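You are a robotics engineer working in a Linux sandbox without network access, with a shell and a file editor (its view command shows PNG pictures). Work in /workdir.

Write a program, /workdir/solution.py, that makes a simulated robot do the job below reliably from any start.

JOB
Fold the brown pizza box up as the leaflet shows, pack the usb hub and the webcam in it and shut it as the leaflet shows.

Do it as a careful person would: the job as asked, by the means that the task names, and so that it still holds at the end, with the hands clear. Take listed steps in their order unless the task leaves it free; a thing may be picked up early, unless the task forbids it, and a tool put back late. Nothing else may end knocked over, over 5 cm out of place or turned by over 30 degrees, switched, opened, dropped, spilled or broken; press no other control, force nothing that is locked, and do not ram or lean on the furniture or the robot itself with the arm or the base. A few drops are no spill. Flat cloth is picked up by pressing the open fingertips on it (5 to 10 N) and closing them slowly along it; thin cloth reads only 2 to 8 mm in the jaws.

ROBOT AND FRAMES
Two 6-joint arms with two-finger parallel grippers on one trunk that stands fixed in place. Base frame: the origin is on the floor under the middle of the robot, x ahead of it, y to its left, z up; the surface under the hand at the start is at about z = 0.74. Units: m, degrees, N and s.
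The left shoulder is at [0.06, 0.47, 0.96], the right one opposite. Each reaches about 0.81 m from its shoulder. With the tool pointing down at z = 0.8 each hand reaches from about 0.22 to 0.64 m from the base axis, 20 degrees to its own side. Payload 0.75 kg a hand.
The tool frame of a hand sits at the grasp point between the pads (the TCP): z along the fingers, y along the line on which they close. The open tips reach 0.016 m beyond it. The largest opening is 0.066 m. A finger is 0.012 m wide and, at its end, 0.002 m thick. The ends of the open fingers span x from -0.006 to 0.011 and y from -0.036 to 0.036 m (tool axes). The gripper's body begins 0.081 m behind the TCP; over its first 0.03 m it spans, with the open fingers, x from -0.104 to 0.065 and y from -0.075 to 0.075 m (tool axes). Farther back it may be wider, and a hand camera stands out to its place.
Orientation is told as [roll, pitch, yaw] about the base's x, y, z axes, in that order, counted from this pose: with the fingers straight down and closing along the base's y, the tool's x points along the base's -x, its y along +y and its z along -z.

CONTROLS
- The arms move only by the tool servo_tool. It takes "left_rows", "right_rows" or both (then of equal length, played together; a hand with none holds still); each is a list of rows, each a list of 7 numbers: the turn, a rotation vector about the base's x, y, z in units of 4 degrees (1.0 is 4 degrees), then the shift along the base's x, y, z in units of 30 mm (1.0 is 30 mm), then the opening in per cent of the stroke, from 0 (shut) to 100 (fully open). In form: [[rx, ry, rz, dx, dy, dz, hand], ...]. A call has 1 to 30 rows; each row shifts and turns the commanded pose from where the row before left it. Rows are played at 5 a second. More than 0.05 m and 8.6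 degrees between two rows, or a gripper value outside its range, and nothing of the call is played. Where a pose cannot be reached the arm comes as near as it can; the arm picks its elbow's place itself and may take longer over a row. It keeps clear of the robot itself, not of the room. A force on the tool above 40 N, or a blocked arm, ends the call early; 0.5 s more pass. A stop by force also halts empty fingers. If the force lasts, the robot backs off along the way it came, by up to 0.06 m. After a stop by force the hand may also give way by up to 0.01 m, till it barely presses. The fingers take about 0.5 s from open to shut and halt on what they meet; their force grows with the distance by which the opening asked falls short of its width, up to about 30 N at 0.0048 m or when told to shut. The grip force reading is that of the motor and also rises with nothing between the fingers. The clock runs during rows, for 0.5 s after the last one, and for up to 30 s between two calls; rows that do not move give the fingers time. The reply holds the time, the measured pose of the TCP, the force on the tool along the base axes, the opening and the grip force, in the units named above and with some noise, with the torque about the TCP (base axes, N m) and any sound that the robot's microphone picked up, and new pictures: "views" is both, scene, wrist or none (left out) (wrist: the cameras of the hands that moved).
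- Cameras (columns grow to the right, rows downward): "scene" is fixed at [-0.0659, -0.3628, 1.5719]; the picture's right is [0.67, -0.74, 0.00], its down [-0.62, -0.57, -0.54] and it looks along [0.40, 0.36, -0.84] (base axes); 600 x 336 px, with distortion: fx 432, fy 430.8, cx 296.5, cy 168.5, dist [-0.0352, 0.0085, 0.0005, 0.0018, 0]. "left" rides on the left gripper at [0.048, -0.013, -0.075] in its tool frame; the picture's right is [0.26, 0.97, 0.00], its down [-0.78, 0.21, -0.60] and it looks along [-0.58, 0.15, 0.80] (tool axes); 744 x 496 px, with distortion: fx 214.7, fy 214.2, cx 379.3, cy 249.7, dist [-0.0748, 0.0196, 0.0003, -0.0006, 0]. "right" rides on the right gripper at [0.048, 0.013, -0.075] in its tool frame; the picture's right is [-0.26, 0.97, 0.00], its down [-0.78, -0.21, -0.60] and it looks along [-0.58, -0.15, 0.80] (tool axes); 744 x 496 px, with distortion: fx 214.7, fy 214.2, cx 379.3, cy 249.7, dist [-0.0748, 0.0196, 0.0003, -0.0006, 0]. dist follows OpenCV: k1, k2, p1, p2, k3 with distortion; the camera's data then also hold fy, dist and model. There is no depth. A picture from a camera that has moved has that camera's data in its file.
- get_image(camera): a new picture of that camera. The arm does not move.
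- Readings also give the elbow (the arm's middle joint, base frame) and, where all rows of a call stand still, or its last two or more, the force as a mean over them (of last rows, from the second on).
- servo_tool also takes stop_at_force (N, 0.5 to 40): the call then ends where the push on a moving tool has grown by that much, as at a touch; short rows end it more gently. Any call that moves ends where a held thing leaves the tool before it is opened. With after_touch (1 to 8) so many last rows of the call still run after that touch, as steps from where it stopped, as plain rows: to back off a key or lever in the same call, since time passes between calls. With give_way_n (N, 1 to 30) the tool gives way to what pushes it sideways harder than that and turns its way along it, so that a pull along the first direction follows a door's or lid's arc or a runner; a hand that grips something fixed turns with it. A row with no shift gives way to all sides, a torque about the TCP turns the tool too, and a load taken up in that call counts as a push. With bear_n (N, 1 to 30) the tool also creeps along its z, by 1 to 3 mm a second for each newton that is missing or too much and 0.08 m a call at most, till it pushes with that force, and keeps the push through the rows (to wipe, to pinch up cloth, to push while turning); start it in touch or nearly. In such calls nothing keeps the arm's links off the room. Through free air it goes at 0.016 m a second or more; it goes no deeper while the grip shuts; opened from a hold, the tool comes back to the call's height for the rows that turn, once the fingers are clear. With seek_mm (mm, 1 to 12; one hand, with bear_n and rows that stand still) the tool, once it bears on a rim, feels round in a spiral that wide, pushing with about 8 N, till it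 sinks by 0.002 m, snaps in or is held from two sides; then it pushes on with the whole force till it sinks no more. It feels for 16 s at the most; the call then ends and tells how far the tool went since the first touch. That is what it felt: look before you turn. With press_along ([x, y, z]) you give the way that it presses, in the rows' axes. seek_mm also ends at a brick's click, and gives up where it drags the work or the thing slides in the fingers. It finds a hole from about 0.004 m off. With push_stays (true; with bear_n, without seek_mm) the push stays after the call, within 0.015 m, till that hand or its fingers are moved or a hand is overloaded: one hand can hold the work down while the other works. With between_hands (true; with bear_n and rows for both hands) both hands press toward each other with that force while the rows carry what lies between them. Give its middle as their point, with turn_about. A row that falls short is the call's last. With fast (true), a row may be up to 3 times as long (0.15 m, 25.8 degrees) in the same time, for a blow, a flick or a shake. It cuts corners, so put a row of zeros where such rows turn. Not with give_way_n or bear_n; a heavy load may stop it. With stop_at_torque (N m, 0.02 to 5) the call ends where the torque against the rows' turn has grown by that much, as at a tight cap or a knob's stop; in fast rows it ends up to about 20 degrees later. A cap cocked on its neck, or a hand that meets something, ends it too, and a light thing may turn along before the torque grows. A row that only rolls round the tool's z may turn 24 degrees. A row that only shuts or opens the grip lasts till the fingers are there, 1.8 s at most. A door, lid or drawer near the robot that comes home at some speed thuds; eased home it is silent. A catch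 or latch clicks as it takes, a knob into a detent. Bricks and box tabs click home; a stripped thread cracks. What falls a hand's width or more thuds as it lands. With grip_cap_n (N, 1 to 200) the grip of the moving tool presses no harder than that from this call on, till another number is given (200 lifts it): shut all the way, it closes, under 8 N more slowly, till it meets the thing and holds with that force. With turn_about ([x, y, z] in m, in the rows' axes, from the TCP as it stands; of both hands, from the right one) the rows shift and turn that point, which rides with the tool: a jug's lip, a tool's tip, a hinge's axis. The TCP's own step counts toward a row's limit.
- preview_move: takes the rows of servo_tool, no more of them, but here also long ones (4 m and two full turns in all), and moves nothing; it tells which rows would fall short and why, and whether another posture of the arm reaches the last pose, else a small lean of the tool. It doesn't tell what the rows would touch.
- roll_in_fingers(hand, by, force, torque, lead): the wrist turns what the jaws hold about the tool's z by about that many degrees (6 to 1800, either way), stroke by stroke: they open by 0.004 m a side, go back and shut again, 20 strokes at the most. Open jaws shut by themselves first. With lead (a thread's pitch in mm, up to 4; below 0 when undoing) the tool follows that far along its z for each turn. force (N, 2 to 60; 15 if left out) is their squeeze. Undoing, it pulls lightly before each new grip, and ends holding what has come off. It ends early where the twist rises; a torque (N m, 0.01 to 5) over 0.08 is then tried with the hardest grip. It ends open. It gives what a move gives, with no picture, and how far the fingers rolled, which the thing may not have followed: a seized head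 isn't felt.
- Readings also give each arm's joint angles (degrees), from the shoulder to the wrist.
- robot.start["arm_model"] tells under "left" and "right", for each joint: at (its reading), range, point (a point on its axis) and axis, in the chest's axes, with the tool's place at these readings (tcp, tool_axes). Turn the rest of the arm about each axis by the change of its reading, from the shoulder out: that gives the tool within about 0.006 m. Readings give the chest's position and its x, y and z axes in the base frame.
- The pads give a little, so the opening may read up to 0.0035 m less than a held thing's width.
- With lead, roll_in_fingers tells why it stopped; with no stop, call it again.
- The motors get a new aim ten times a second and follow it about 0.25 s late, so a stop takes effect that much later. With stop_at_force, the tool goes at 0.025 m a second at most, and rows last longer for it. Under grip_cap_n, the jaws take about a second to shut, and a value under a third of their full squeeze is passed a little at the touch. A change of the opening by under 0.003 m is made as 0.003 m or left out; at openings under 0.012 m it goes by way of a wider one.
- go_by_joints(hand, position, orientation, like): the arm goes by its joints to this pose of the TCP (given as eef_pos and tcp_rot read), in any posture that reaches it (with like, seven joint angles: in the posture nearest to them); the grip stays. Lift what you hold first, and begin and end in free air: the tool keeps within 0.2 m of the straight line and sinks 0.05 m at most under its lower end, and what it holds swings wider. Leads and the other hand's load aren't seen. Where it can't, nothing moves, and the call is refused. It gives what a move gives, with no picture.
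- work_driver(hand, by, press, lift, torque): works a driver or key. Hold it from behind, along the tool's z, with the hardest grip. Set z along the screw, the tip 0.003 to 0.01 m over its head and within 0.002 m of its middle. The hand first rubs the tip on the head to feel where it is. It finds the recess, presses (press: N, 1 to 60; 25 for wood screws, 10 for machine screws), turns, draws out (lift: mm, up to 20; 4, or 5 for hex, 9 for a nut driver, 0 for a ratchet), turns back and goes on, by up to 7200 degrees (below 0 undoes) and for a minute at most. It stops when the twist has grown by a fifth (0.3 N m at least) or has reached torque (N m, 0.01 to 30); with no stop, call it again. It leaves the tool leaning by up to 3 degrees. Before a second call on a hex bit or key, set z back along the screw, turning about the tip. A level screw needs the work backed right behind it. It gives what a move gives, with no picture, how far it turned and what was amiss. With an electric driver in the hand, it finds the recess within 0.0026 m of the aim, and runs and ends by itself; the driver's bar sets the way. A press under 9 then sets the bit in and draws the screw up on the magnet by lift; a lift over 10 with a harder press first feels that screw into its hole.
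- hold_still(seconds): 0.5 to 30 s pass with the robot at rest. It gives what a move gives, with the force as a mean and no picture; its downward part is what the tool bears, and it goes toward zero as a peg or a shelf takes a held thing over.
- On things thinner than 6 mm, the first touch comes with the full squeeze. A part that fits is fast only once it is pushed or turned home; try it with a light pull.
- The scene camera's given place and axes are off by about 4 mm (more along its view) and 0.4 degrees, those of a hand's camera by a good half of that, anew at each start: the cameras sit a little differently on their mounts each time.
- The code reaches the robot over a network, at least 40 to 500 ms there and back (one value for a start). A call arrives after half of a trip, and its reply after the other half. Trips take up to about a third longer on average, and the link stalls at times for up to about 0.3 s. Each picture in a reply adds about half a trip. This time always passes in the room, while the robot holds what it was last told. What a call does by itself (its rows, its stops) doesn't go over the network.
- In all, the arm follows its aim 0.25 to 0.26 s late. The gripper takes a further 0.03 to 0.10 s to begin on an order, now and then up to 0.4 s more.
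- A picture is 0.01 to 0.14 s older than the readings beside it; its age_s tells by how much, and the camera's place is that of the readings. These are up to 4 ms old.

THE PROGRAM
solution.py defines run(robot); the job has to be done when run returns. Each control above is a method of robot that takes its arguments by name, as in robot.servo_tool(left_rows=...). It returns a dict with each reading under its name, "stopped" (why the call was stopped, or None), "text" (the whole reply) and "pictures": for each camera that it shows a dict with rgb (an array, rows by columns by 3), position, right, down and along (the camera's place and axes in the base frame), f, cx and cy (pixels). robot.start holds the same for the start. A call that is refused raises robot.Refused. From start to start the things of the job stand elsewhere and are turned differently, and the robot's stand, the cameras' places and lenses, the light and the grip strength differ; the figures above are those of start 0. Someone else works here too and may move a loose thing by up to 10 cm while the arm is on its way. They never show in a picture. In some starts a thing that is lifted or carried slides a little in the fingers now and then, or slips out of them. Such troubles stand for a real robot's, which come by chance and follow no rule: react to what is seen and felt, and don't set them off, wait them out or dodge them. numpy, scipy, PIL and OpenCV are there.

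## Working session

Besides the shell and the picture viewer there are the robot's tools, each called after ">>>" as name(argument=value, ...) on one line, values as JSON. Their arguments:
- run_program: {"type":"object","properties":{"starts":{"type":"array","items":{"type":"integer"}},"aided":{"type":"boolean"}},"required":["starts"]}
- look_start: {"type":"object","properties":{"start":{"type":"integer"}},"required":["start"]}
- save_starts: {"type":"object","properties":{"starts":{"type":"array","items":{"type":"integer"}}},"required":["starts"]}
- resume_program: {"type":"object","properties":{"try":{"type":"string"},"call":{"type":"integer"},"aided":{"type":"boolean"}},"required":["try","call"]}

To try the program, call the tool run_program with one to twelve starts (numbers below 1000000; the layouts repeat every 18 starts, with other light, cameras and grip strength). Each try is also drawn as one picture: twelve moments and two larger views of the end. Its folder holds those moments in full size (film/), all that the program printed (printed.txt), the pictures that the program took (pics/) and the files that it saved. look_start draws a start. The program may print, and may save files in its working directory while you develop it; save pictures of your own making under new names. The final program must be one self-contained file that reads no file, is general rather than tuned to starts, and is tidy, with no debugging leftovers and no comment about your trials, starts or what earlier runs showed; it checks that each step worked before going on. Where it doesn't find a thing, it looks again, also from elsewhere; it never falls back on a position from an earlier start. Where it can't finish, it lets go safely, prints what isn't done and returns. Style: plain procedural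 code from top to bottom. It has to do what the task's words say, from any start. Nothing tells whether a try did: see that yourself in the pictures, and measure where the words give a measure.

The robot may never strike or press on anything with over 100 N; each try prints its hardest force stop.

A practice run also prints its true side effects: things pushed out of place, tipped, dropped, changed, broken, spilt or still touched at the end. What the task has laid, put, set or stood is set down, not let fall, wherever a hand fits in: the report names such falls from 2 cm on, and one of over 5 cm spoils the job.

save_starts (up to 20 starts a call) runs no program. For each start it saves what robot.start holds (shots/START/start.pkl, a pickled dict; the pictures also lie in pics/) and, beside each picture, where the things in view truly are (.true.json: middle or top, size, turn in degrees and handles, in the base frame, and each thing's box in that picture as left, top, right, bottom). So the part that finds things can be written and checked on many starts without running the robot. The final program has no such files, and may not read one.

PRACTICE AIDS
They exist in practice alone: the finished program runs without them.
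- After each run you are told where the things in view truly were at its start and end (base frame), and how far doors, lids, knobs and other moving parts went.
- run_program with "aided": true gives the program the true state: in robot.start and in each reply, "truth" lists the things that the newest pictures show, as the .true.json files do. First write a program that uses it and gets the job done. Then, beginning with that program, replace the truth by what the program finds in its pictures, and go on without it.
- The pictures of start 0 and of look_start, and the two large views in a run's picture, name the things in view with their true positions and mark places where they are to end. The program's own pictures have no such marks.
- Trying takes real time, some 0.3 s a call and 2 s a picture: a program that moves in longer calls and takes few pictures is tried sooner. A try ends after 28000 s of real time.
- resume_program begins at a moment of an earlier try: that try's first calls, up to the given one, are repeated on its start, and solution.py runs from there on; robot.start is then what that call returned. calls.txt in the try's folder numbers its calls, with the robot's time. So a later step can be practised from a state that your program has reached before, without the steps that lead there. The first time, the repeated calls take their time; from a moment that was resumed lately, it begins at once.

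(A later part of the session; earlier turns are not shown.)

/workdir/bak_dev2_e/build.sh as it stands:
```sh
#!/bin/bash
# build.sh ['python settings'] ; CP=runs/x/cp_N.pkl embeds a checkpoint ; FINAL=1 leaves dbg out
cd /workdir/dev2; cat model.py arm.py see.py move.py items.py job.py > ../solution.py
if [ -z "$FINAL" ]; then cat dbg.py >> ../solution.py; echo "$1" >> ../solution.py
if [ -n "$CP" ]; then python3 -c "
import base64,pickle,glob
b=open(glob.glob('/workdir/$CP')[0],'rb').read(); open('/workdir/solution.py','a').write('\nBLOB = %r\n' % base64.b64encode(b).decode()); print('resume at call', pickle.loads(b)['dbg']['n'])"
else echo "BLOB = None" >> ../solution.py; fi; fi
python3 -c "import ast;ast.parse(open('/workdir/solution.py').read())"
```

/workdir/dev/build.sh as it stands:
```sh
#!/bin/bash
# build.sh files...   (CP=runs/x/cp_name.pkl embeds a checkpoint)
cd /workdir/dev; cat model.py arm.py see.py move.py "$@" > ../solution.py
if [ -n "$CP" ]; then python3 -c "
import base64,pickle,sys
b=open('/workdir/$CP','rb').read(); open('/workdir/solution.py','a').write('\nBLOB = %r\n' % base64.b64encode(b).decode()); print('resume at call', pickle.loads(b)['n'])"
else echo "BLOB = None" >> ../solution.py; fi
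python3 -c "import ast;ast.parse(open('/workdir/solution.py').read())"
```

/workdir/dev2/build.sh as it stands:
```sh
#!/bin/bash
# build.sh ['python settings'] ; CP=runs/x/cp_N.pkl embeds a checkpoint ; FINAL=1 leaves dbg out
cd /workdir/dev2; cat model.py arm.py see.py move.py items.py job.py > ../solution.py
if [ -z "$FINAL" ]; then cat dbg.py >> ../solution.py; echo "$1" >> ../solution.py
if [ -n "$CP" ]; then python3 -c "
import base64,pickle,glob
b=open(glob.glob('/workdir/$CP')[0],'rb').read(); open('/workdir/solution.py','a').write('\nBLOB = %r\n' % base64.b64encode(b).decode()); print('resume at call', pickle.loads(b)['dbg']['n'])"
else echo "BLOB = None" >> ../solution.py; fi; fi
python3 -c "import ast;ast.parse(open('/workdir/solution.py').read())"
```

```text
truly, at the end (base frame, m): brown pizza box middle [0.351, 0.046, 0.741], turned 0.0 degrees; brown pizza box inside top [0.351, 0.048, 0.743], turned 0.0 degrees; wireless card middle [0.325, -0.27, 0.77], turned -90.0 degrees; memory module middle [0.388, -0.248, 0.769], turned -90.0 degrees; memory module middle [0.388, -0.292, 0.769], turned -90.0 degrees; slotted holder middle [0.437, -0.27, 0.754], turned -90.0 degrees; hard disk middle [0.505, -0.248, 0.789], turned -90.0 degrees; hard disk middle [0.505, -0.292, 0.789], turned -90.0 degrees; heat sink middle [0.317, -0.39, 0.753], turned -90.0 degrees; brown pizza box wall top middle [0.351, -0.032, 0.793], turned to 89.7 degrees (shut 90.0, open 0.0); brown pizza box front wall middle [0.351, -0.036, 0.767], turned to 89.4 degrees (shut 90.0, open 0.0); brown pizza box left front ear middle [0.299, -0.033, 0.767], turned to 89.6 degrees (shut 90.0, open 0.0); brown pizza box inner wall middle [0.351, -0.028, 0.767], turned to 89.5 degrees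 (shut 90.0, open 0.0); brown pizza box lid flap middle [0.351, -0.024, 0.772], turned to 87.4 degrees (shut 90.0, open 0.0); cooling fan middle [0.315, -0.462, 0.746], turned -90.0 degrees; brown pizza box lid middle [0.351, 0.053, 0.793], turned to 92.3 degrees (shut 90.0, open 0.0)
truly, parts that move: brown pizza box inner wall turns from 90 (shut) to 0 (open) degrees: -0 at the start, -0 to 110.2 on the way, 89.5 at the end; brown pizza box wall top turns from 90 (shut) to 0 (open) degrees: -0 at the start, -0.2 to 96.8 on the way, 89.7 at the end; brown pizza box front wall turns from 90 (shut) to 0 (open) degrees: -0 at the start, -0.3 to 90.8 on the way, 89.4 at the end; brown pizza box back wall turns from 90 (shut) to 0 (open) degrees: -0 at the start, -0.1 to 90.6 on the way, 87.5 at the end; brown pizza box right front ear turns from 90 (shut) to 0 (open) degrees: -0 at the start, -31.7 to 161.1 on the way, 89.6 at the end; brown pizza box left back ear turns from 90 (shut) to 0 (open) degrees: 0 at the start, -27.9 to 162.3 on the way, 89.9 at the end; brown pizza box left front ear turns from 90 (shut) to 0 (open) degrees: -0 at the start, -27.9 to 157.3 on the way, 89.6 at the end; brown pizza box left side turns from 90 (shut) to 0 (open) degrees: -0 at the start, -0 to 146.4 on the way, 89.6 at the end
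The box is folded, packed and shut.

start 114: the program ran to its end; ended at 894 s after 233 calls; force stops 0; side effects: none; picture: runs/084_start114/film.png
truly, at the start (base frame, m): brown pizza box middle [0.241, 0.088, 0.741], turned 1.0 degrees; usb hub middle [0.447, -0.237, 0.748], turned 4.0 degrees; brown pizza box inside top [0.241, 0.09, 0.743], turned 1.0 degrees; webcam middle [0.288, -0.167, 0.749], turned -172.0 degrees; hard disk middle [0.405, -0.348, 0.789], turned -90.0 degrees; hard disk middle [0.405, -0.392, 0.789], turned -90.0 degrees; memory module middle [0.288, -0.348, 0.769], turned -90.0 degrees; slotted holder middle [0.337, -0.37, 0.754], turned -90.0 degrees; brown pizza box right side middle [0.348, 0.091, 0.741], turned to -0.0 degrees (shut 90.0, open 0.0); memory module middle [0.288, -0.392, 0.769], turned -90.0 degrees; brown pizza box front wall middle [0.244, -0.019, 0.741], turned to -0.0 degrees (shut 90.0, open 0.0); brown pizza box right front ear middle [0.351, -0.017, 0.741], turned to -0.0 degrees (shut 90.0, open 0.0); brown pizza box wall top middle [0.244, -0.048, 0.741], turned to -0.0 degrees (shut 90.0, open 0.0); brown pizza box back wall middle [0.239, 0.195, 0.741], turned to -0.0 degrees (shut 90.0, open 0.0); brown pizza box right back ear middle [0.346, 0.197, 0.741], turned to 0.0 degrees (shut 90.0, open 0.0); brown pizza box inner wall middle [0.245, -0.076, 0.741], turned to -0.0 degrees (shut 90.0, open 0.0)
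truly, at the end (base frame, m): brown pizza box inside top [0.35, 0.042, 0.743], turned 0.0 degrees; hard disk middle [0.405, -0.348, 0.789], turned -90.0 degrees; memory module middle [0.288, -0.348, 0.769], turned -90.0 degrees; hard disk middle [0.405, -0.392, 0.789], turned -90.0 degrees; memory module middle [0.288, -0.392, 0.769], turned -90.0 degrees; wireless card middle [0.225, -0.37, 0.77], turned -90.0 degrees; slotted holder middle [0.337, -0.37, 0.754], turned -90.0 degrees; brown pizza box wall top middle [0.35, -0.038, 0.793], turned to 80.0 degrees (shut 90.0, open 0.0); brown pizza box front wall middle [0.35, -0.042, 0.767], turned to 89.5 degrees (shut 90.0, open 0.0); brown pizza box lid flap middle [0.35, -0.03, 0.774], turned to 88.3 degrees (shut 90.0, open 0.0); brown pizza box inner wall middle [0.35, -0.035, 0.769], turned to 99.1 degrees (shut 90.0, open 0.0); heat sink middle [0.217, -0.49, 0.753], turned -90.0 degrees; brown pizza box lid middle [0.35, 0.047, 0.794], turned to 91.3 degrees (shut 90.0, open 0.0); brown pizza box left lid wing middle [0.273, 0.043, 0.774], turned to 91.4 degrees (shut 90.0, open 0.0); brown pizza box left side middle [0.268, 0.04, 0.767], turned to 89.6 degrees (shut 90.0, open 0.0); brown pizza box right side middle [0.432, 0.04, 0.767], turned to 89.6 degrees (shut 90.0, open 0.0)
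truly, parts that move: brown pizza box right side turns from 90 (shut) to 0 (open) degrees: -0 at the start, -0 to 148.4 on the way, 89.6 at the end; brown pizza box front wall turns from 90 (shut) to 0 (open) degrees: -0 at the start, -0.2 to 90.8 on the way, 89.5 at the end; brown pizza box right front ear turns from 90 (shut) to 0 (open) degrees: -0 at the start, -35.2 to 157.9 on the way, 89.6 at the end; brown pizza box wall top turns from 90 (shut) to 0 (open) degrees: -0 at the start, -0.1 to 92.9 on the way, 80 at the end; brown pizza box back wall turns from 90 (shut) to 0 (open) degrees: -0 at the start, -0.1 to 90.6 on the way, 87.6 at the end; brown pizza box right back ear turns from 90 (shut) to 0 (open) degrees: 0 at the start, -35.1 to 162.7 on the way, 90 at the end; brown pizza box inner wall turns from 90 (shut) to 0 (open) degrees: -0 at the start, -0 to 110.9 on the way, 99.1 at the end; brown pizza box right lid wing turns from 90 (shut) to 0 (open) degrees: 0 at the start, 0 to 154.1 on the way, 92.2 at the end
The box is folded, packed and shut.

start 115: the program ran to its end; ended at 984 s after 285 calls; force stops 0; side effects: none; picture: runs/084_start115/film.png
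truly, at the start (base frame, m): brown pizza box middle [0.31, 0.145, 0.741], turned 29.0 degrees; usb hub middle [0.27, -0.124, 0.748], turned -162.0 degrees; brown pizza box inside top [0.309, 0.147, 0.743], turned 29.0 degrees; webcam middle [0.385, -0.093, 0.749], turned -155.0 degrees; leaflet middle [0.647, 0.238, 0.873], turned -91.0 degrees; brown pizza box inner wall middle [0.39, 0.002, 0.741], turned to -0.0 degrees (shut 90.0, open 0.0); brown pizza box right back ear middle [0.352, 0.291, 0.741], turned to 0.0 degrees (shut 90.0, open 0.0); brown pizza box wall top middle [0.376, 0.026, 0.741], turned to -0.0 degrees (shut 90.0, open 0.0); brown pizza box left front ear middle [0.269, -0.001, 0.741], turned to -0.0 degrees (shut 90.0, open 0.0); brown pizza box front wall middle [0.362, 0.052, 0.741], turned to -0.0 degrees (shut 90.0, open 0.0); brown pizza box right side middle [0.404, 0.198, 0.741], turned to -0.0 degrees (shut 90.0, open 0.0); brown pizza box right lid wing middle [0.291, 0.378, 0.741], turned to 0.0 degrees (shut 90.0, open 0.0); memory module middle [0.338, -0.298, 0.769], turned -90.0 degrees; brown pizza box right front ear middle [0.456, 0.104, 0.741], turned to -0.0 degrees (shut 90.0, open 0.0); hard disk middle [0.455, -0.298, 0.789], turned -90.0 degrees; brown pizza box left side middle [0.216, 0.093, 0.741], turned to 0.0 degrees (shut 90.0, open 0.0)
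truly, at the end (base frame, m): brown pizza box inside top [0.365, 0.054, 0.743], turned 1.0 degrees; memory module middle [0.338, -0.298, 0.769], turned -90.0 degrees; wireless card middle [0.275, -0.32, 0.77], turned -90.0 degrees; memory module middle [0.338, -0.342, 0.769], turned -90.0 degrees; hard disk middle [0.455, -0.298, 0.789], turned -90.0 degrees; hard disk middle [0.455, -0.342, 0.789], turned -90.0 degrees; slotted holder middle [0.388, -0.32, 0.754], turned -90.0 degrees; brown pizza box wall top middle [0.366, -0.026, 0.793], turned to 81.6 degrees (shut 90.0, open 0.0); brown pizza box left front ear middle [0.313, -0.026, 0.767], turned to 89.6 degrees (shut 90.0, open 0.0); brown pizza box front wall middle [0.366, -0.029, 0.767], turned to 89.5 degrees (shut 90.0, open 0.0); heat sink middle [0.267, -0.44, 0.753], turned -90.0 degrees; brown pizza box inner wall middle [0.366, -0.022, 0.768], turned to 97.6 degrees (shut 90.0, open 0.0); brown pizza box lid flap middle [0.366, -0.018, 0.767], turned to 85.9 degrees (shut 90.0, open 0.0); brown pizza box lid middle [0.365, 0.06, 0.79], turned to 93.9 degrees (shut 90.0, open 0.0); cooling fan middle [0.265, -0.512, 0.746], turned -90.0 degrees; brown pizza box left side middle [0.283, 0.052, 0.767], turned to 89.6 degrees (shut 90.0, open 0.0)
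truly, parts that move: brown pizza box inner wall turns from 90 (shut) to 0 (open) degrees: -0 at the start, -0 to 110.8 on the way, 97.6 at the end; brown pizza box right back ear turns from 90 (shut) to 0 (open) degrees: 0 at the start, -40.5 to 162 on the way, 90.5 at the end; brown pizza box wall top turns from 90 (shut) to 0 (open) degrees: -0 at the start, -0.2 to 98 on the way, 81.6 at the end; brown pizza box left front ear turns from 90 (shut) to 0 (open) degrees: -0 at the start, -28 to 163.9 on the way, 89.6 at the end; brown pizza box front wall turns from 90 (shut) to 0 (open) degrees: -0 at the start, -0.2 to 90.6 on the way, 89.5 at the end; brown pizza box right side turns from 90 (shut) to 0 (open) degrees: -0 at the start, -0 to 149.7 on the way, 89.7 at the end; brown pizza box right lid wing turns from 90 (shut) to 0 (open) degrees: 0 at the start, -0.5 to 153.1 on the way, 91.5 at the end; brown pizza box right front ear turns from 90 (shut) to 0 (open) degrees: -0 at the start, -40.6 to 158.7 on the way, 90.1 at the end
The box is folded, packed and shut.

start 116: the program ran to its end; ended at 784 s after 228 calls; force stops 0; side effects: none; picture: runs/084_start116/film.png
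truly, at the start (base frame, m): brown pizza box middle [0.382, 0.075, 0.741], turned 6.0 degrees; usb hub middle [0.496, -0.224, 0.748], turned -167.0 degrees; brown pizza box inside top [0.381, 0.077, 0.743], turned 6.0 degrees; webcam middle [0.332, -0.21, 0.749], turned -74.0 degrees; memory module middle [0.438, -0.298, 0.769], turned -90.0 degrees; wireless card middle [0.375, -0.32, 0.77], turned -90.0 degrees; memory module middle [0.438, -0.342, 0.769], turned -90.0 degrees; hard disk middle [0.555, -0.298, 0.789], turned -90.0 degrees; brown pizza box left side middle [0.275, 0.064, 0.741], turned to -0.0 degrees (shut 90.0, open 0.0); slotted holder middle [0.488, -0.32, 0.754], turned -90.0 degrees; hard disk middle [0.555, -0.342, 0.789], turned -90.0 degrees; brown pizza box back wall middle [0.37, 0.182, 0.741], turned to -0.0 degrees (shut 90.0, open 0.0); brown pizza box front wall middle [0.393, -0.031, 0.741], turned to -0.0 degrees (shut 90.0, open 0.0); brown pizza box left back ear middle [0.264, 0.17, 0.741], turned to 0.0 degrees (shut 90.0, open 0.0); brown pizza box left front ear middle [0.287, -0.043, 0.741], turned to -0.0 degrees (shut 90.0, open 0.0); brown pizza box right side middle [0.488, 0.087, 0.741], turned to -0.0 degrees (shut 90.0, open 0.0)
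truly, at the end (base frame, m): brown pizza box inside top [0.357, 0.047, 0.743], turned 1.0 degrees; wireless card middle [0.375, -0.32, 0.77], turned -90.0 degrees; memory module middle [0.438, -0.298, 0.769], turned -90.0 degrees; memory module middle [0.438, -0.342, 0.769], turned -90.0 degrees; brown pizza box wall top middle [0.357, -0.034, 0.793], turned to 81.5 degrees (shut 90.0, open 0.0); slotted holder middle [0.488, -0.32, 0.754], turned -90.0 degrees; brown pizza box front wall middle [0.358, -0.037, 0.767], turned to 89.5 degrees (shut 90.0, open 0.0); brown pizza box inner wall middle [0.357, -0.03, 0.768], turned to 97.6 degrees (shut 90.0, open 0.0); heat sink middle [0.367, -0.44, 0.753], turned -90.0 degrees; brown pizza box lid flap middle [0.357, -0.025, 0.772], turned to 87.5 degrees (shut 90.0, open 0.0); hard disk middle [0.555, -0.298, 0.789], turned -90.0 degrees; hard disk middle [0.555, -0.342, 0.789], turned -90.0 degrees; brown pizza box lid middle [0.357, 0.052, 0.793], turned to 92.2 degrees (shut 90.0, open 0.0); cooling fan middle [0.365, -0.512, 0.746], turned -90.0 degrees; brown pizza box left lid wing middle [0.281, 0.048, 0.773], turned to 92.2 degrees (shut 90.0, open 0.0); brown pizza box left side middle [0.275, 0.044, 0.767], turned to 89.7 degrees (shut 90.0, open 0.0)
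truly, parts that move: brown pizza box left side turns from 90 (shut) to 0 (open) degrees: -0 at the start, -0 to 148.9 on the way, 89.7 at the end; brown pizza box back wall turns from 90 (shut) to 0 (open) degrees: -0 at the start, -0.1 to 90.6 on the way, 87.6 at the end; brown pizza box front wall turns from 90 (shut) to 0 (open) degrees: -0 at the start, -0.2 to 90.7 on the way, 89.5 at the end; brown pizza box left back ear turns from 90 (shut) to 0 (open) degrees: 0 at the start, -37.3 to 167.3 on the way, 90.4 at the end; brown pizza box left front ear turns from 90 (shut) to 0 (open) degrees: -0 at the start, -37.4 to 159.7 on the way, 89.6 at the end; brown pizza box right side turns from 90 (shut) to 0 (open) degrees: -0 at the start, -0 to 146.9 on the way, 89.7 at the end; brown pizza box inner wall turns from 90 (shut) to 0 (open) degrees: -0 at the start, -0 to 110.2 on the way, 97.6 at the end; brown pizza box wall top turns from 90 (shut) to 0 (open) degrees: -0 at the start, -0.2 to 98.1 on the way, 81.5 at the end
The box is folded, packed and shut.

start 117: the program ran to its end; ended at 864 s after 231 calls; force stops 0; side effects: none; picture: runs/084_start117/film.png
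truly, at the start (base frame, m): brown pizza box middle [0.425, 0.123, 0.741], turned 15.0 degrees; usb hub middle [0.604, -0.237, 0.748], turned -11.0 degrees; brown pizza box inside top [0.425, 0.125, 0.743], turned 15.0 degrees; webcam middle [0.383, -0.26, 0.749], turned 84.0 degrees; peg holder middle [0.35, -0.725, 0.751], turned -90.0 degrees; brown pizza box left side middle [0.322, 0.095, 0.741], turned to -0.0 degrees (shut 90.0, open 0.0); brown pizza box left back ear middle [0.294, 0.198, 0.741], turned to 0.0 degrees (shut 90.0, open 0.0); cooling fan middle [0.365, -0.562, 0.746], turned -90.0 degrees; brown pizza box left front ear middle [0.35, -0.009, 0.741], turned to -0.0 degrees (shut 90.0, open 0.0); brown pizza box back wall middle [0.397, 0.227, 0.741], turned to -0.0 degrees (shut 90.0, open 0.0); brown pizza box front wall middle [0.453, 0.02, 0.741], turned to -0.0 degrees (shut 90.0, open 0.0); heat sink middle [0.367, -0.49, 0.753], turned -90.0 degrees; brown pizza box left lid wing middle [0.276, 0.303, 0.741], turned to 0.0 degrees (shut 90.0, open 0.0); brown pizza box wall top middle [0.461, -0.008, 0.741], turned to -0.0 degrees (shut 90.0, open 0.0); server case middle [0.53, -0.57, 0.757], turned -90.0 degrees; brown pizza box inner wall middle [0.468, -0.036, 0.741], turned to -0.0 degrees (shut 90.0, open 0.0)
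truly, at the end (base frame, m): brown pizza box inside top [0.358, 0.05, 0.743], turned -1.0 degrees; wireless card middle [0.375, -0.37, 0.77], turned -90.0 degrees; memory module middle [0.438, -0.348, 0.769], turned -90.0 degrees; brown pizza box wall top middle [0.357, -0.03, 0.793], turned to 82.3 degrees (shut 90.0, open 0.0); memory module middle [0.438, -0.392, 0.769], turned -90.0 degrees; brown pizza box left front ear middle [0.304, -0.029, 0.767], turned to 89.6 degrees (shut 90.0, open 0.0); brown pizza box front wall middle [0.357, -0.034, 0.767], turned to 89.5 degrees (shut 90.0, open 0.0); brown pizza box inner wall middle [0.357, -0.026, 0.768], turned to 96.8 degrees (shut 90.0, open 0.0); brown pizza box lid flap middle [0.357, -0.022, 0.771], turned to 87.1 degrees (shut 90.0, open 0.0); slotted holder middle [0.487, -0.37, 0.754], turned -90.0 degrees; hard disk middle [0.555, -0.348, 0.789], turned -90.0 degrees; heat sink middle [0.367, -0.49, 0.753], turned -90.0 degrees; hard disk middle [0.555, -0.392, 0.789], turned -90.0 degrees; brown pizza box lid middle [0.358, 0.055, 0.792], turned to 92.6 degrees (shut 90.0, open 0.0); brown pizza box left lid wing middle [0.281, 0.053, 0.773], turned to 91.1 degrees (shut 90.0, open 0.0); brown pizza box left side middle [0.276, 0.05, 0.767], turned to 89.6 degrees (shut 90.0, open 0.0)
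truly, parts that move: brown pizza box left side turns from 90 (shut) to 0 (open) degrees: -0 at the start, -0 to 153.3 on the way, 89.6 at the end; brown pizza box left back ear turns from 90 (shut) to 0 (open) degrees: 0 at the start, -54.1 to 164.9 on the way, 90.1 at the end; brown pizza box left front ear turns from 90 (shut) to 0 (open) degrees: -0 at the start, -54.1 to 161.5 on the way, 89.6 at the end; brown pizza box back wall turns from 90 (shut) to 0 (open) degrees: -0 at the start, -0.3 to 90.6 on the way, 87.6 at the end; brown pizza box front wall turns from 90 (shut) to 0 (open) degrees: -0 at the start, -0.3 to 90.8 on the way, 89.5 at the end; brown pizza box left lid wing turns from 90 (shut) to 0 (open) degrees: 0 at the start, 0 to 152.7 on the way, 91.1 at the end; brown pizza box wall top turns from 90 (shut) to 0 (open) degrees: -0 at the start, -0.2 to 96.6 on the way, 82.3 at the end; brown pizza box inner wall turns from 90 (shut) to 0 (open) degrees: -0 at the start, -0 to 109.9 on the way, 96.8 at the end
The box is folded, packed and shut.

start 118: the program ran to its end; ended at 880 s after 248 calls; force stops 0; side effects: none; picture: runs/084_start118/film.png
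truly, at the start (base frame, m): brown pizza box middle [0.277, 0.1, 0.741], turned 5.0 degrees; usb hub middle [0.457, -0.242, 0.748], turned -176.0 degrees; brown pizza box inside top [0.277, 0.102, 0.743], turned 5.0 degrees; webcam middle [0.341, -0.176, 0.749], turned 90.0 degrees; brown pizza box right side middle [0.384, 0.109, 0.741], turned to -0.0 degrees (shut 90.0, open 0.0); brown pizza box right front ear middle [0.393, 0.002, 0.741], turned to -0.0 degrees (shut 90.0, open 0.0); brown pizza box front wall middle [0.286, -0.007, 0.741], turned to -0.0 degrees (shut 90.0, open 0.0); brown pizza box right back ear middle [0.375, 0.215, 0.741], turned to 0.0 degrees (shut 90.0, open 0.0); brown pizza box back wall middle [0.268, 0.207, 0.741], turned to -0.0 degrees (shut 90.0, open 0.0); brown pizza box wall top middle [0.288, -0.036, 0.741], turned to -0.0 degrees (shut 90.0, open 0.0); brown pizza box left side middle [0.17, 0.091, 0.741], turned to -0.0 degrees (shut 90.0, open 0.0); brown pizza box inner wall middle [0.291, -0.064, 0.741], turned to -0.0 degrees (shut 90.0, open 0.0); brown pizza box left front ear middle [0.179, -0.016, 0.741], turned to -0.0 degrees (shut 90.0, open 0.0); brown pizza box left back ear middle [0.161, 0.198, 0.741], turned to 0.0 degrees (shut 90.0, open 0.0); hard disk middle [0.405, -0.348, 0.789], turned -90.0 degrees; leaflet middle [0.622, 0.093, 0.873], turned -90.0 degrees
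truly, at the end (base frame, m): brown pizza box inside top [0.353, 0.048, 0.743], turned 1.0 degrees; hard disk middle [0.405, -0.348, 0.789], turned -90.0 degrees; memory module middle [0.288, -0.348, 0.769], turned -90.0 degrees; hard disk middle [0.405, -0.392, 0.789], turned -90.0 degrees; memory module middle [0.288, -0.392, 0.769], turned -90.0 degrees; slotted holder middle [0.337, -0.37, 0.754], turned -90.0 degrees; wireless card middle [0.225, -0.37, 0.77], turned -90.0 degrees; brown pizza box wall top middle [0.354, -0.032, 0.793], turned to 82.3 degrees (shut 90.0, open 0.0); brown pizza box front wall middle [0.354, -0.036, 0.767], turned to 89.5 degrees (shut 90.0, open 0.0); brown pizza box inner wall middle [0.354, -0.028, 0.768], turned to 96.8 degrees (shut 90.0, open 0.0); brown pizza box lid flap middle [0.354, -0.024, 0.772], turned to 87.4 degrees (shut 90.0, open 0.0); brown pizza box lid middle [0.353, 0.053, 0.793], turned to 92.3 degrees (shut 90.0, open 0.0); heat sink middle [0.217, -0.49, 0.753], turned -90.0 degrees; brown pizza box left lid wing middle [0.277, 0.049, 0.773], turned to 92.0 degrees (shut 90.0, open 0.0); brown pizza box left side middle [0.271, 0.045, 0.767], turned to 89.7 degrees (shut 90.0, open 0.0); brown pizza box right side middle [0.435, 0.047, 0.767], turned to 89.7 degrees (shut 90.0, open 0.0)
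truly, parts that move: brown pizza box right side turns from 90 (shut) to 0 (open) degrees: -0 at the start, -0 to 147.2 on the way, 89.7 at the end; brown pizza box right front ear turns from 90 (shut) to 0 (open) degrees: -0 at the start, -29.6 to 159 on the way, 89.6 at the end; brown pizza box front wall turns from 90 (shut) to 0 (open) degrees: -0 at the start, -0.2 to 90.6 on the way, 89.5 at the end; brown pizza box right back ear turns from 90 (shut) to 0 (open) degrees: 0 at the start, -29.6 to 161.4 on the way, 90.5 at the end; brown pizza box back wall turns from 90 (shut) to 0 (open) degrees: -0 at the start, -0.6 to 90.6 on the way, 87.6 at the end; brown pizza box wall top turns from 90 (shut) to 0 (open) degrees: -0 at the start, -0.2 to 98.3 on the way, 82.3 at the end; brown pizza box left side turns from 90 (shut) to 0 (open) degrees: -0 at the start, -0 to 146 on the way, 89.7 at the end; brown pizza box inner wall turns from 90 (shut) to 0 (open) degrees: -0 at the start, -0 to 107.9 on the way, 96.8 at the end
The box is folded, packed and shut.

start 119: the program ran to its end; ended at 849 s after 223 calls; force stops 0; side effects: none; picture: runs/084_start119/film.png
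truly, at the start (base frame, m): brown pizza box middle [0.4, 0.076, 0.741], turned 19.0 degrees; usb hub middle [0.366, -0.26, 0.748], turned -6.0 degrees; brown pizza box inside top [0.4, 0.078, 0.743], turned 19.0 degrees; webcam middle [0.541, -0.183, 0.749], turned 93.0 degrees; hard disk middle [0.505, -0.348, 0.789], turned -90.0 degrees; memory module middle [0.388, -0.348, 0.769], turned -90.0 degrees; brown pizza box left back ear middle [0.265, 0.143, 0.741], turned to 0.0 degrees (shut 90.0, open 0.0); hard disk middle [0.505, -0.392, 0.789], turned -90.0 degrees; brown pizza box back wall middle [0.366, 0.178, 0.741], turned to -0.0 degrees (shut 90.0, open 0.0); memory module middle [0.388, -0.392, 0.769], turned -90.0 degrees; brown pizza box left side middle [0.299, 0.042, 0.741], turned to -0.0 degrees (shut 90.0, open 0.0); wireless card middle [0.325, -0.37, 0.77], turned -90.0 degrees; slotted holder middle [0.438, -0.37, 0.754], turned -90.0 degrees; brown pizza box left lid wing middle [0.241, 0.246, 0.741], turned to 0.0 degrees (shut 90.0, open 0.0); brown pizza box lid middle [0.333, 0.274, 0.741], turned to 0.0 degrees (shut 90.0, open 0.0); brown pizza box right back ear middle [0.468, 0.211, 0.741], turned to 0.0 degrees (shut 90.0, open 0.0)
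truly, at the end (base frame, m): brown pizza box inside top [0.353, 0.046, 0.743], turned 0.0 degrees; wireless card middle [0.325, -0.37, 0.77], turned -90.0 degrees; memory module middle [0.388, -0.348, 0.769], turned -90.0 degrees; memory module middle [0.388, -0.392, 0.769], turned -90.0 degrees; hard disk middle [0.505, -0.348, 0.789], turned -90.0 degrees; brown pizza box wall top middle [0.353, -0.034, 0.793], turned to 82.7 degrees (shut 90.0, open 0.0); slotted holder middle [0.438, -0.37, 0.754], turned -90.0 degrees; brown pizza box front wall middle [0.353, -0.037, 0.767], turned to 89.5 degrees (shut 90.0, open 0.0); hard disk middle [0.505, -0.392, 0.789], turned -90.0 degrees; brown pizza box inner wall middle [0.353, -0.03, 0.768], turned to 96.5 degrees (shut 90.0, open 0.0); brown pizza box lid flap middle [0.353, -0.025, 0.773], turned to 87.8 degrees (shut 90.0, open 0.0); heat sink middle [0.317, -0.49, 0.753], turned -90.0 degrees; brown pizza box lid middle [0.353, 0.052, 0.793], turned to 91.9 degrees (shut 90.0, open 0.0); brown pizza box left lid wing middle [0.276, 0.048, 0.774], turned to 92.0 degrees (shut 90.0, open 0.0); brown pizza box left side middle [0.271, 0.044, 0.767], turned to 89.6 degrees (shut 90.0, open 0.0); brown pizza box right side middle [0.434, 0.045, 0.767], turned to 89.6 degrees (shut 90.0, open 0.0)
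truly, parts that move: brown pizza box left back ear turns from 90 (shut) to 0 (open) degrees: 0 at the start, -37.9 to 163 on the way, 90.9 at the end; brown pizza box back wall turns from 90 (shut) to 0 (open) degrees: -0 at the start, -0 to 90.6 on the way, 87.6 at the end; brown pizza box left side turns from 90 (shut) to 0 (open) degrees: -0 at the start, -0 to 149 on the way, 89.6 at the end; brown pizza box left lid wing turns from 90 (shut) to 0 (open) degrees: 0 at the start, 0 to 154.2 on the way, 92 at the end; brown pizza box lid turns from 90 (shut) to 0 (open) degrees: 0 at the start, -0.2 to 91.9 on the way, 91.9 at the end; brown pizza box right back ear turns from 90 (shut) to 0 (open) degrees: 0 at the start, -30.6 to 163.6 on the way, 90.8 at the end; brown pizza box left front ear turns from 90 (shut) to 0 (open) degrees: -0 at the start, -38 to 159.9 on the way, 89.6 at the end; brown pizza box inner wall turns from 90 (shut) to 0 (open) degrees: -0 at the start, -0 to 110.3 on the way, 96.5 at the end
The box is folded, packed and shut.
```

View /workdir/runs/084_start111/film.png

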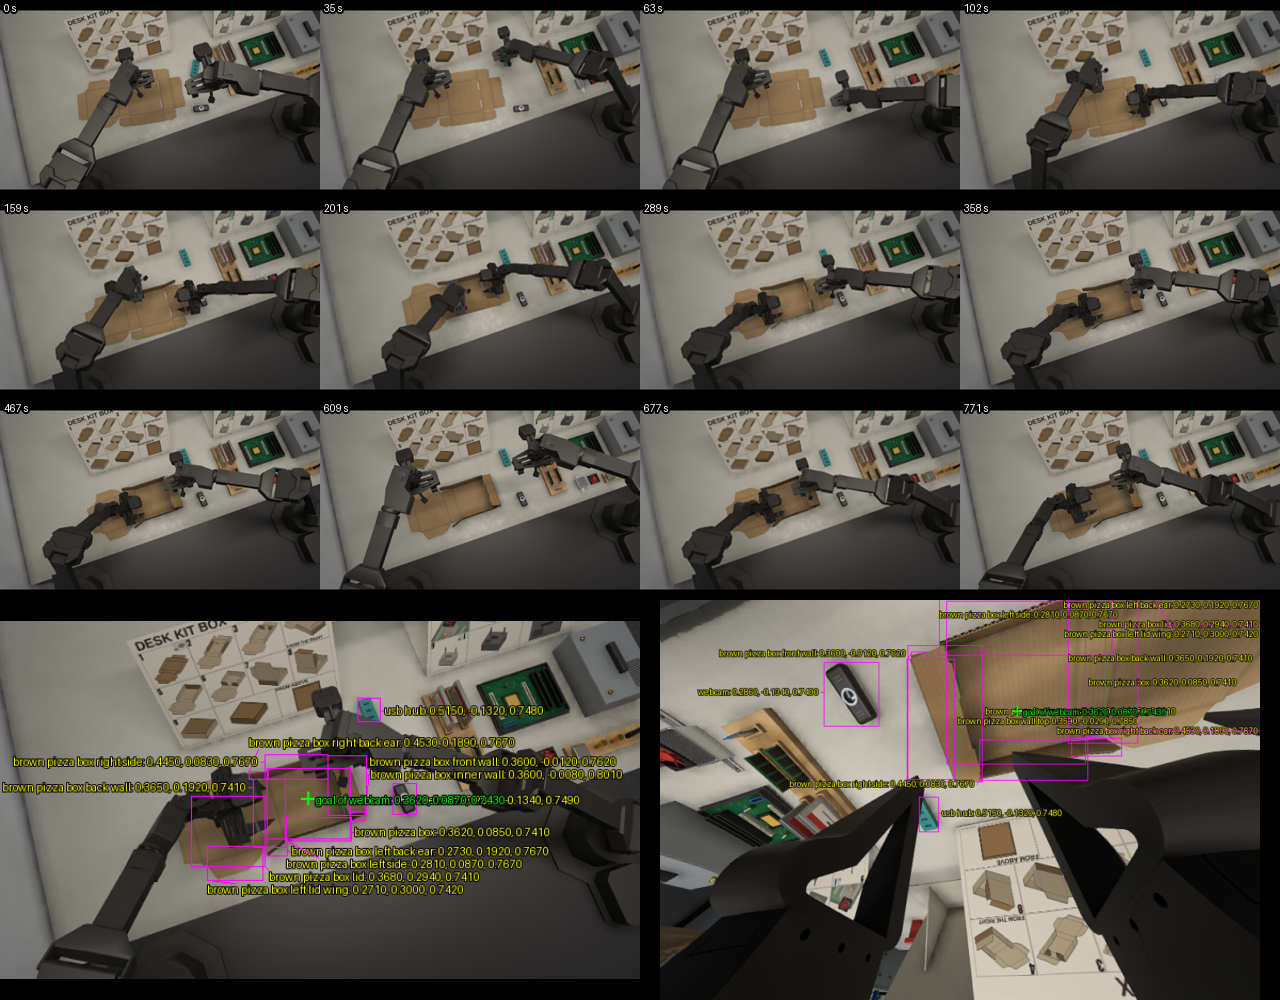

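```bash
cd /workdir/runs/084_start111; ls; ls pics | wc -l; cut -c1-200 calls.txt | sed -n 120,280p
```

```text
calls.txt
film
film.png
pics
printed.txt
solution.py
182
120 357.8 s get_image
121 357.9 s get_image
122 379.3 s servo_tool
123 381.7 s servo_tool
124 383.3 s servo_tool
125 385.4 s servo_tool
126 390.3 s servo_tool
127 392.1 s servo_tool
128 393.8 s servo_tool
129 395.6 s servo_tool
130 397.2 s servo_tool
131 398.8 s servo_tool
132 400.4 s servo_tool
133 402.1 s servo_tool
134 403.9 s servo_tool
135 405.5 s servo_tool
136 407.1 s servo_tool
137 410.0 s servo_tool
138 411.2 s servo_tool
139 411.4 s get_image
140 411.6 s get_image
141 431.9 s servo_tool
142 433.0 s servo_tool
143 435.5 s servo_tool
144 438.1 s servo_tool
145 439.7 s servo_tool
146 441.7 s servo_tool
147 446.6 s servo_tool
148 448.4 s servo_tool
149 450.6 s servo_tool
150 452.4 s servo_tool
151 454.0 s servo_tool
152 455.7 s servo_tool
153 457.3 s servo_tool
154 458.9 s servo_tool
155 460.5 s servo_tool
156 462.1 s servo_tool
157 465.0 s servo_tool
158 466.2 s servo_tool
159 466.4 s get_image
160 466.5 s get_image
161 488.2 s servo_tool
162 489.7 s servo_tool
163 491.8 s servo_tool
164 496.7 s servo_tool
165 498.7 s servo_tool
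166 500.4 s servo_tool
167 502.2 s servo_tool
168 504.0 s servo_tool
169 505.6 s servo_tool
170 507.2 s servo_tool
171 509.1 s servo_tool
172 510.7 s servo_tool
173 512.3 s servo_tool
174 514.1 s servo_tool
175 515.7 s servo_tool
176 517.3 s servo_tool
177 520.0 s servo_tool
178 520.9 s servo_tool
179 522.4 s servo_tool
180 523.8 s servo_tool
181 526.4 s servo_tool
182 527.8 s servo_tool
183 529.2 s servo_tool
184 531.3 s servo_tool
185 535.7 s servo_tool
186 535.9 s get_image
187 536.0 s get_image
188 556.1 s servo_tool
189 558.7 s servo_tool
190 561.0 s servo_tool
191 562.6 s servo_tool
192 564.6 s servo_tool
193 570.0 s servo_tool
194 572.4 s servo_tool
195 574.1 s servo_tool
196 575.9 s servo_tool
197 577.7 s servo_tool
198 579.3 s servo_tool
199 580.9 s servo_tool
200 582.7 s servo_tool
201 584.4 s servo_tool
202 586.0 s servo_tool
203 587.8 s servo_tool
204 589.4 s servo_tool
205 591.0 s servo_tool
206 593.6 s servo_tool
207 595.0 s servo_tool
208 596.5 s servo_tool
209 599.1 s servo_tool
210 600.5 s servo_tool
211 601.9 s servo_tool
212 604.2 s servo_tool
213 609.0 s servo_tool
214 609.1 s get_image
215 609.3 s get_image
216 638.1 s servo_tool
217 640.8 s servo_tool
218 642.2 s servo_tool
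219 644.4 s servo_tool
220 649.7 s servo_tool
221 652.4 s servo_tool
222 653.4 s servo_tool
223 654.4 s servo_tool
224 655.2 s servo_tool
225 656.0 s servo_tool
226 657.7 s servo_tool
227 659.5 s servo_tool
228 661.3 s servo_tool
229 662.9 s servo_tool
230 664.5 s servo_tool
231 666.3 s servo_tool
232 667.9 s servo_tool
233 669.5 s servo_tool
234 671.4 s servo_tool
235 673.0 s servo_tool
236 674.6 s servo_tool
237 677.2 s servo_tool
238 678.2 s servo_tool
239 679.7 s servo_tool
240 681.1 s servo_tool
241 683.8 s servo_tool
242 685.2 s servo_tool
243 686.6 s servo_tool
244 688.7 s servo_tool
245 693.1 s servo_tool
246 693.3 s get_image
247 693.5 s get_image
248 719.3 s servo_tool
249 722.0 s servo_tool
250 724.4 s servo_tool
251 725.8 s servo_tool
252 728.1 s servo_tool
253 733.5 s servo_tool
254 736.1 s servo_tool
255 737.1 s servo_tool
256 737.9 s servo_tool
257 739.5 s servo_tool
258 741.3 s servo_tool
259 743.1 s servo_tool
260 744.8 s servo_tool
261 746.4 s servo_tool
262 748.2 s servo_tool
263 749.8 s servo_tool
264 751.4 s servo_tool
265 753.2 s servo_tool
266 754.9 s servo_tool
267 756.5 s servo_tool
268 759.1 s servo_tool
269 760.1 s servo_tool
270 761.6 s servo_tool
271 763.0 s servo_tool
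272 765.7 s servo_tool
273 767.1 s servo_tool
274 768.5 s servo_tool
275 770.6 s servo_tool
```

```bash
cd /workdir/dev2; cat dbg.py; cat /tmp/r8.py; ./build.sh 'GUARD=0; STOP_AT_TROUBLE=False; LAST_STEP=4'
```

```text
# ================================================================ development only
import pickle, zlib, base64, traceback, time, sys
DBG = SimpleNamespace(n=0, looks=0, truth={}, last={}, log=[], start=None, depth=0, post=None, step=0, stale=set(), cpu=0)
PARTS = {'front wall': 'front', 'wall top': 'top', 'inner wall': 'inner', 'back wall': 'back', 'lid': 'lid', 'lid flap': 'flap',
         'right side': 'side+', 'left side': 'side-', 'right front ear': 'fear+', 'left front ear': 'fear-',
         'right back ear': 'bear+', 'left back ear': 'bear-', 'right lid wing': 'wing+', 'left lid wing': 'wing-'}


def fmt(a, d=1):
    return '(' + ' '.join('%.*f' % (d, v) for v in a) + ')'


def in_box(p):
    return yawed(world.x[2]).T @ (p - at(0, 0, 0)) * 1000


def true_state(reply):
    out, t = {}, reply.get('truth') or []
    for thing in (t['things'] if isinstance(t, dict) else t):
        n = thing['name'][16:]
        if thing['name'].startswith('brown pizza box') and n in PARTS: out[PARTS[n]] = thing['now']
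        if thing['name'] in ITEMS: out[thing['name']] = (*thing['centre'], thing['yaw'], thing.get('tilt', 0))
        if thing['name'] == 'brown pizza box': out['box'] = (*thing['centre'], thing['yaw'], thing['tilt'])
    return out


def where():
    return '/'.join(f.name for f in traceback.extract_stack() if f.name in globals() and f.name not in ('run', 'persist', 'where', 'play', 'go', 'go_free', 'estimate', 'look', 'job', 'approach', 'hover', 'spot_item', 'go_both', 'main'))[-46:]


class Counted:
    def __init__(self, robot):
        self.robot, self.start, self.Refused = robot, robot.start, robot.Refused
        DBG.truth = true_state(robot.start)

    def __getattr__(self, name):
        def call(**kw):
            try:
                r = getattr(self.robot, name)(**kw)
            except self.Refused as e:
                print('!! refused', str(e)[:200]); raise
            DBG.n += 1
            if name != 'get_image': DBG.truth = {}
            if r.get('pictures'): DBG.truth = dict(DBG.truth, **true_state(r))
            if name != 'get_image':
                DBG.log.append(dict(kind='move', call=DBG.n, where=where(), reply={k: v for k, v in r.items() if k not in ('pictures', 'truth')}, x=world.x.copy(),
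                                    hands={h: dict(aim=rig.aim[h], force=rig.force[h], grip=rig.grip[h]) for h in HANDS if h + '_rows' in kw}))
                if r.get('stopped') and 'left the tool' not in r['stopped']: pass
                for l in r['text'].split('\n'):
                    if 'heard' in l and ('thud' in l or VERBOSE): print('   #%d' % DBG.n, l[:100])
            return r
        return call


def slim(views):
    return [dict({k: w for k, w in v.items() if k not in ('rgb', 'balanced', 'tint', 'light', 'open', 'card', 'q', 'mount')}, crc=zlib.crc32(np.ascontiguousarray(v['rgb']).tobytes())) for v in views]


def readings():
    return {k: v for k, v in rig.reply.items() if k not in ('pictures', 'truth', 'text')}


_estimate, _look, _spot_item, _back_off, _persist = estimate, look, spot_item, back_off, persist


def estimate(views, moved=None, searched=False, **expected):
    before, t0 = (world.x.copy(), world.cov.copy()), time.process_time()
    result = _estimate(views, moved, searched, **expected)
    DBG.looks += 1; DBG.cpu += time.process_time() - t0
    DBG.log.append(dict(kind='look', call=DBG.n, n=DBG.looks, where=where(), before=before, x=world.x.copy(), truth=DBG.truth, views=slim(views), reply=readings(),
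                        args=dict(moved=moved, searched=searched, **expected), result=result))
    if result[0] <= LOST and result[1] >= 25 or searched and DBG.step: print(' ? #%d L%d %s %s share %.2f/%d%s' % (DBG.n, DBG.looks, where()[-16:], ''.join(v['name'][0] for v in views), *result, ' searched' * searched))
    return result


def look(*cameras, moved=None, **expected):
    views = _look(*cameras, moved=moved, **expected)
    t, notes = DBG.truth, []
    for h in HINGES:
        if h in t and h in expected and abs(t[h] - fold(h)) > (5 if h != 'top' else 9) or h in t and abs(t[h] - fold(h)) > 12:
            if abs(DBG.last.get(h, 0) - (t[h] - fold(h))) > 8 and not ('ear' in h and t[h] < 0): notes.append('%s %.0f T%.0f%s' % (h, fold(h), t[h], '' if h in expected else '~'))
            DBG.last[h] = t[h] - fold(h)
            if GUARD and abs(t[h] - fold(h)) > GUARD: doubt(slot(h), 1.5, t[h])
        elif h in t: DBG.last[h] = 0
    if 'box' in t and (np.hypot(*(world.x[:2] - t['box'][:2])) > 0.018 or abs(world.x[2] - t['box'][3]) > 3 or t['box'][4] > 2):
        notes.append('box %s TRUE %s' % (fmt(world.x[:3] * (1000, 1000, 1), 0), fmt(np.array(t['box']) * (1000, 1000, 1000, 1, 1), 0)))
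        if GUARD and np.hypot(*(world.x[:2] - t['box'][:2])) > 0.02: doubt(BOX, (0.003, 0.003, 1), (*t['box'][:2], t['box'][3]))
    if notes: print(' ! #%d L%d %s %s' % (DBG.n, DBG.looks, where().split('/')[-1], '; '.join(notes)))
    if VERBOSE and expected: print('   #%d L%d %s %s' % (DBG.n, DBG.looks, where()[-20:], ' '.join('%s %.0f/%.0f' % (h, fold(h), t.get(h, np.nan)) for h in expected)))
    return views


def spot_item(view, name, near=None):
    spot, t = _spot_item(view, name, near), DBG.truth.get(name)
    DBG.log.append(dict(kind='item', call=DBG.n, where=where(), name=name, x=world.x.copy(), truth=DBG.truth, views=slim([view]), reply=readings(), spot=spot, near=near))
    if t and spot is not None and (np.hypot(*(spot[:2] - t[:2])) > 0.02 or abs((spot[2] - t[3] + 90) % 180 - 90) > 6 or t[4] > 3) or VERBOSE > 1:
        print(' ! #%d %s %s %s TRUE %s' % (DBG.n, name, view['name'], None if spot is None else fmt(spot * (1000, 1000, 1), 0), t and fmt(np.array(t) * (1000, 1000, 1000, 1, 1), 0)))
    return spot


def back_off():
    print('!! #%d TROUBLE' % DBG.n, str(sys.exc_info()[1])[:100], '@', '/'.join(f.name for f in traceback.extract_tb(sys.exc_info()[2]))[-70:])
    if STOP_AT_TROUBLE: raise SystemExit
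    _back_off()


def checkpoint(name):
    state = dict(dbg={k: getattr(DBG, k) for k in ('n', 'looks', 'start', 'step')}, world=vars(world),
                 rig={k: v for k, v in vars(rig).items() if k not in ('robot', 'reply', 'arms')}, reply=readings())
    pickle.dump(state, open('cp_%s.pkl' % name, 'wb'))


def persist(step, hinges):
    DBG.step = [s[1] for s in STEPS].index(step)
    checkpoint(DBG.step); n, k = DBG.n, len(DBG.log)
    if DBG.step > LAST_STEP: raise SystemExit
    _persist(step, hinges)
    seen = {}
    for e in DBG.log[k:]:
        if e['kind'] == 'look': seen.update(e['truth'])
    pries = sum(1 for e in DBG.log[k:] if e['kind'] == 'look' and e['where'].endswith('start_fold') and not e['args']['searched'])
    print('%d %s #%d-%d %s%s' % (DBG.step, step.__name__[:9], n, DBG.n, ' '.join('%s %.0f/%.0f' % (h, fold(h), seen.get(h, np.nan)) for h in hinges), ' pries %d' % pries if pries else ''))


job = run


def run(robot):
    try:
        if BLOB:
            state = pickle.loads(base64.b64decode(BLOB))
            vars(DBG).update(state['dbg']); vars(world).update(state['world']); vars(rig).update(state['rig'])
            rig.arms = {h: read_chain(DBG.start, h) for h in HANDS}
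            rig.robot, rig.reply = Counted(robot), dict(state['reply'], **{k: v for k, v in robot.start.items() if k != 'pictures'})
            for _, step, hinges in STEPS[DBG.step:]: persist(step, hinges)
        else:
            DBG.start = {k: robot.start[k] for k in ('arm_model', 'chest position', 'chest axes')}
            job(Counted(robot))
    except SystemExit:
        pass
    except Exception:
        print(traceback.format_exc()[-900:])
    print('cpu %.0f of %.0f' % (DBG.cpu, time.process_time()))
    pickle.dump(dict(start=DBG.start, log=DBG.log, white=world.white), open('log.pkl', 'wb'))


GUARD, VERBOSE, STOP_AT_TROUBLE, LAST_STEP = 8, 0, False, 99
import sys; sys.path.insert(0,'/workdir/dev2')
from rl import *
import glob,os
for d in sorted(sum([glob.glob('/workdir/runs/%s_start*'%n) for n in sys.argv[1:]],[])):
    name=os.path.basename(d); R=Run(name); seen={}; o=''; k=0; n=0
    for e in R.log:
        if e['kind']=='look':
            seen.update(e['truth']); lastcam=e['views'][0]['name'][0]
            if e['where'].endswith('seat_tabs') and k:
                t=e['truth']; o+=' ->%.0f,%.0f'%(t.get('top',np.nan),t.get('inner',np.nan)); k=0
                if n>=2: break
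        elif e['kind']=='move' and 'right' in e['hands']:
            rig.reply=e['reply']; world.x=e['x']; B=yawed(world.x[2]).T
            if e['where'].endswith('roll_front'):
                if k==0: n+=1; o+=' | %s s%.0f,%.0f e%.0f,%.0f f%.0f,%.0f,%.0f'%(lastcam,*[seen.get(h,np.nan) for h in ('side+','side-','fear+','fear-','front','top','inner')])
                k+=1
                if k>=2: o+=' '+fmt((B@(tip_now('right')[0]-tip_at('right',e['hands']['right']['aim'])[0])*1000)[1:],0)
            elif e['where'].endswith('seat_tabs') and k:
                k+=1
                if k==5: o+=' w%.1f%s'%(opening('right'),fmt((B@(tip_now('right')[0]-at(0,0,0))*1000)[1:],0))
                if 'click' in e['reply']['text']: o+=' click@%d'%(k-5)
    if o: print(name[9:],o)
```

>>> run_program(starts=[111], aided=true)

```text
start 111: the program ran to its end; ended at 341 s after 116 calls; force stops 0; side effects: none; picture: runs/085_start111/film.png
truly, at the start (base frame, m): brown pizza box middle [0.389, 0.125, 0.741], turned -10.0 degrees; usb hub middle [0.444, -0.16, 0.748], turned 149.0 degrees; brown pizza box inside top [0.39, 0.126, 0.743], turned -10.0 degrees; webcam middle [0.245, -0.113, 0.749], turned 78.0 degrees; brown pizza box back wall middle [0.409, 0.23, 0.741], turned to -0.0 degrees (shut 90.0, open 0.0); brown pizza box left side middle [0.284, 0.144, 0.741], turned to -0.0 degrees (shut 90.0, open 0.0); brown pizza box right side middle [0.495, 0.105, 0.741], turned to -0.0 degrees (shut 90.0, open 0.0); brown pizza box left back ear middle [0.303, 0.249, 0.741], turned to 0.0 degrees (shut 90.0, open 0.0); brown pizza box front wall middle [0.37, 0.019, 0.741], turned to -0.0 degrees (shut 90.0, open 0.0); brown pizza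 box right back ear middle [0.514, 0.211, 0.741], turned to 0.0 degrees (shut 90.0, open 0.0); brown pizza box wall top middle [0.365, -0.009, 0.741], turned to -0.0 degrees (shut 90.0, open 0.0); brown pizza box left front ear middle [0.265, 0.038, 0.741], turned to -0.0 degrees (shut 90.0, open 0.0); brown pizza box right front ear middle [0.475, 0.0, 0.741], turned to -0.0 degrees (shut 90.0, open 0.0); brown pizza box lid middle [0.427, 0.331, 0.741], turned to 0.0 degrees (shut 90.0, open 0.0); brown pizza box inner wall middle [0.36, -0.037, 0.741], turned to -0.0 degrees (shut 90.0, open 0.0); brown pizza box left lid wing middle [0.332, 0.351, 0.741], turned to 0.0 degrees (shut 90.0, open 0.0)
truly, at the end (base frame, m): brown pizza box middle [0.364, 0.09, 0.741], turned -2.0 degrees; usb hub middle [0.514, -0.134, 0.748], turned 180.0 degrees; brown pizza box inside top [0.364, 0.091, 0.743], turned -2.0 degrees; webcam middle [0.287, -0.134, 0.749], turned -176.0 degrees; brown pizza box wall top middle [0.361, 0.011, 0.793], turned to 80.2 degrees (shut 90.0, open 0.0); brown pizza box inner wall middle [0.361, 0.015, 0.768], turned to 98.8 degrees (shut 90.0, open 0.0); brown pizza box front wall middle [0.361, 0.008, 0.767], turned to 89.5 degrees (shut 90.0, open 0.0); brown pizza box right front ear middle [0.413, 0.009, 0.767], turned to 89.6 degrees (shut 90.0, open 0.0); brown pizza box left front ear middle [0.309, 0.013, 0.767], turned to 89.6 degrees (shut 90.0, open 0.0); brown pizza box back wall middle [0.368, 0.197, 0.742], turned to 0.1 degrees (shut 90.0, open 0.0); brown pizza box left back ear middle [0.275, 0.197, 0.767], turned to -23.3 degrees (shut 90.0, open 0.0); brown pizza box lid middle [0.371, 0.299, 0.742], turned to -0.1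 degrees (shut 90.0, open 0.0); brown pizza box right back ear middle [0.454, 0.193, 0.767], turned to -9.1 degrees (shut 90.0, open 0.0); brown pizza box right side middle [0.445, 0.087, 0.767], turned to 89.8 degrees (shut 90.0, open 0.0); brown pizza box left side middle [0.283, 0.093, 0.767], turned to 90.3 degrees (shut 90.0, open 0.0); brown pizza box left lid wing middle [0.275, 0.305, 0.742], turned to 0.1 degrees (shut 90.0, open 0.0)
truly, parts that move: brown pizza box back wall turns from 90 (shut) to 0 (open) degrees: -0 at the start, -0.1 to 0.3 on the way, 0.1 at the end; brown pizza box left side turns from 90 (shut) to 0 (open) degrees: -0 at the start, -0 to 151.2 on the way, 90.3 at the end; brown pizza box right side turns from 90 (shut) to 0 (open) degrees: -0 at the start, -0 to 144.3 on the way, 89.8 at the end; brown pizza box left back ear turns from 90 (shut) to 0 (open) degrees: 0 at the start, -46.2 to 0.5 on the way, -23.3 at the end; brown pizza box front wall turns from 90 (shut) to 0 (open) degrees: -0 at the start, -0.2 to 90.6 on the way, 89.5 at the end; brown pizza box right back ear turns from 90 (shut) to 0 (open) degrees: 0 at the start, -22.6 to 0.4 on the way, -9.1 at the end; brown pizza box wall top turns from 90 (shut) to 0 (open) degrees: -0 at the start, -0 to 98.2 on the way, 80.2 at the end; brown pizza box left front ear turns from 90 (shut) to 0 (open) degrees: -0 at the start, -46.3 to 160.5 on the way, 89.6 at the end
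0 survey #0-4 
1 make_room #4-28 
 ! #57 L21 slide box (392 97 -1) TRUE (368 105 741 0 0)
 ! #58 L22 slide box (394 97 -0) TRUE (370 105 741 0 0)
2 raise_sid #28-76 side+ 87/85 side- 90/90 pries 2
3 tuck_fron #76-91 fear+ 85/85 fear- 83/84
4 fold_fron #91-116 front 89/90 top 81/80 inner 98/99 pries 1
cpu 22 of 41
```

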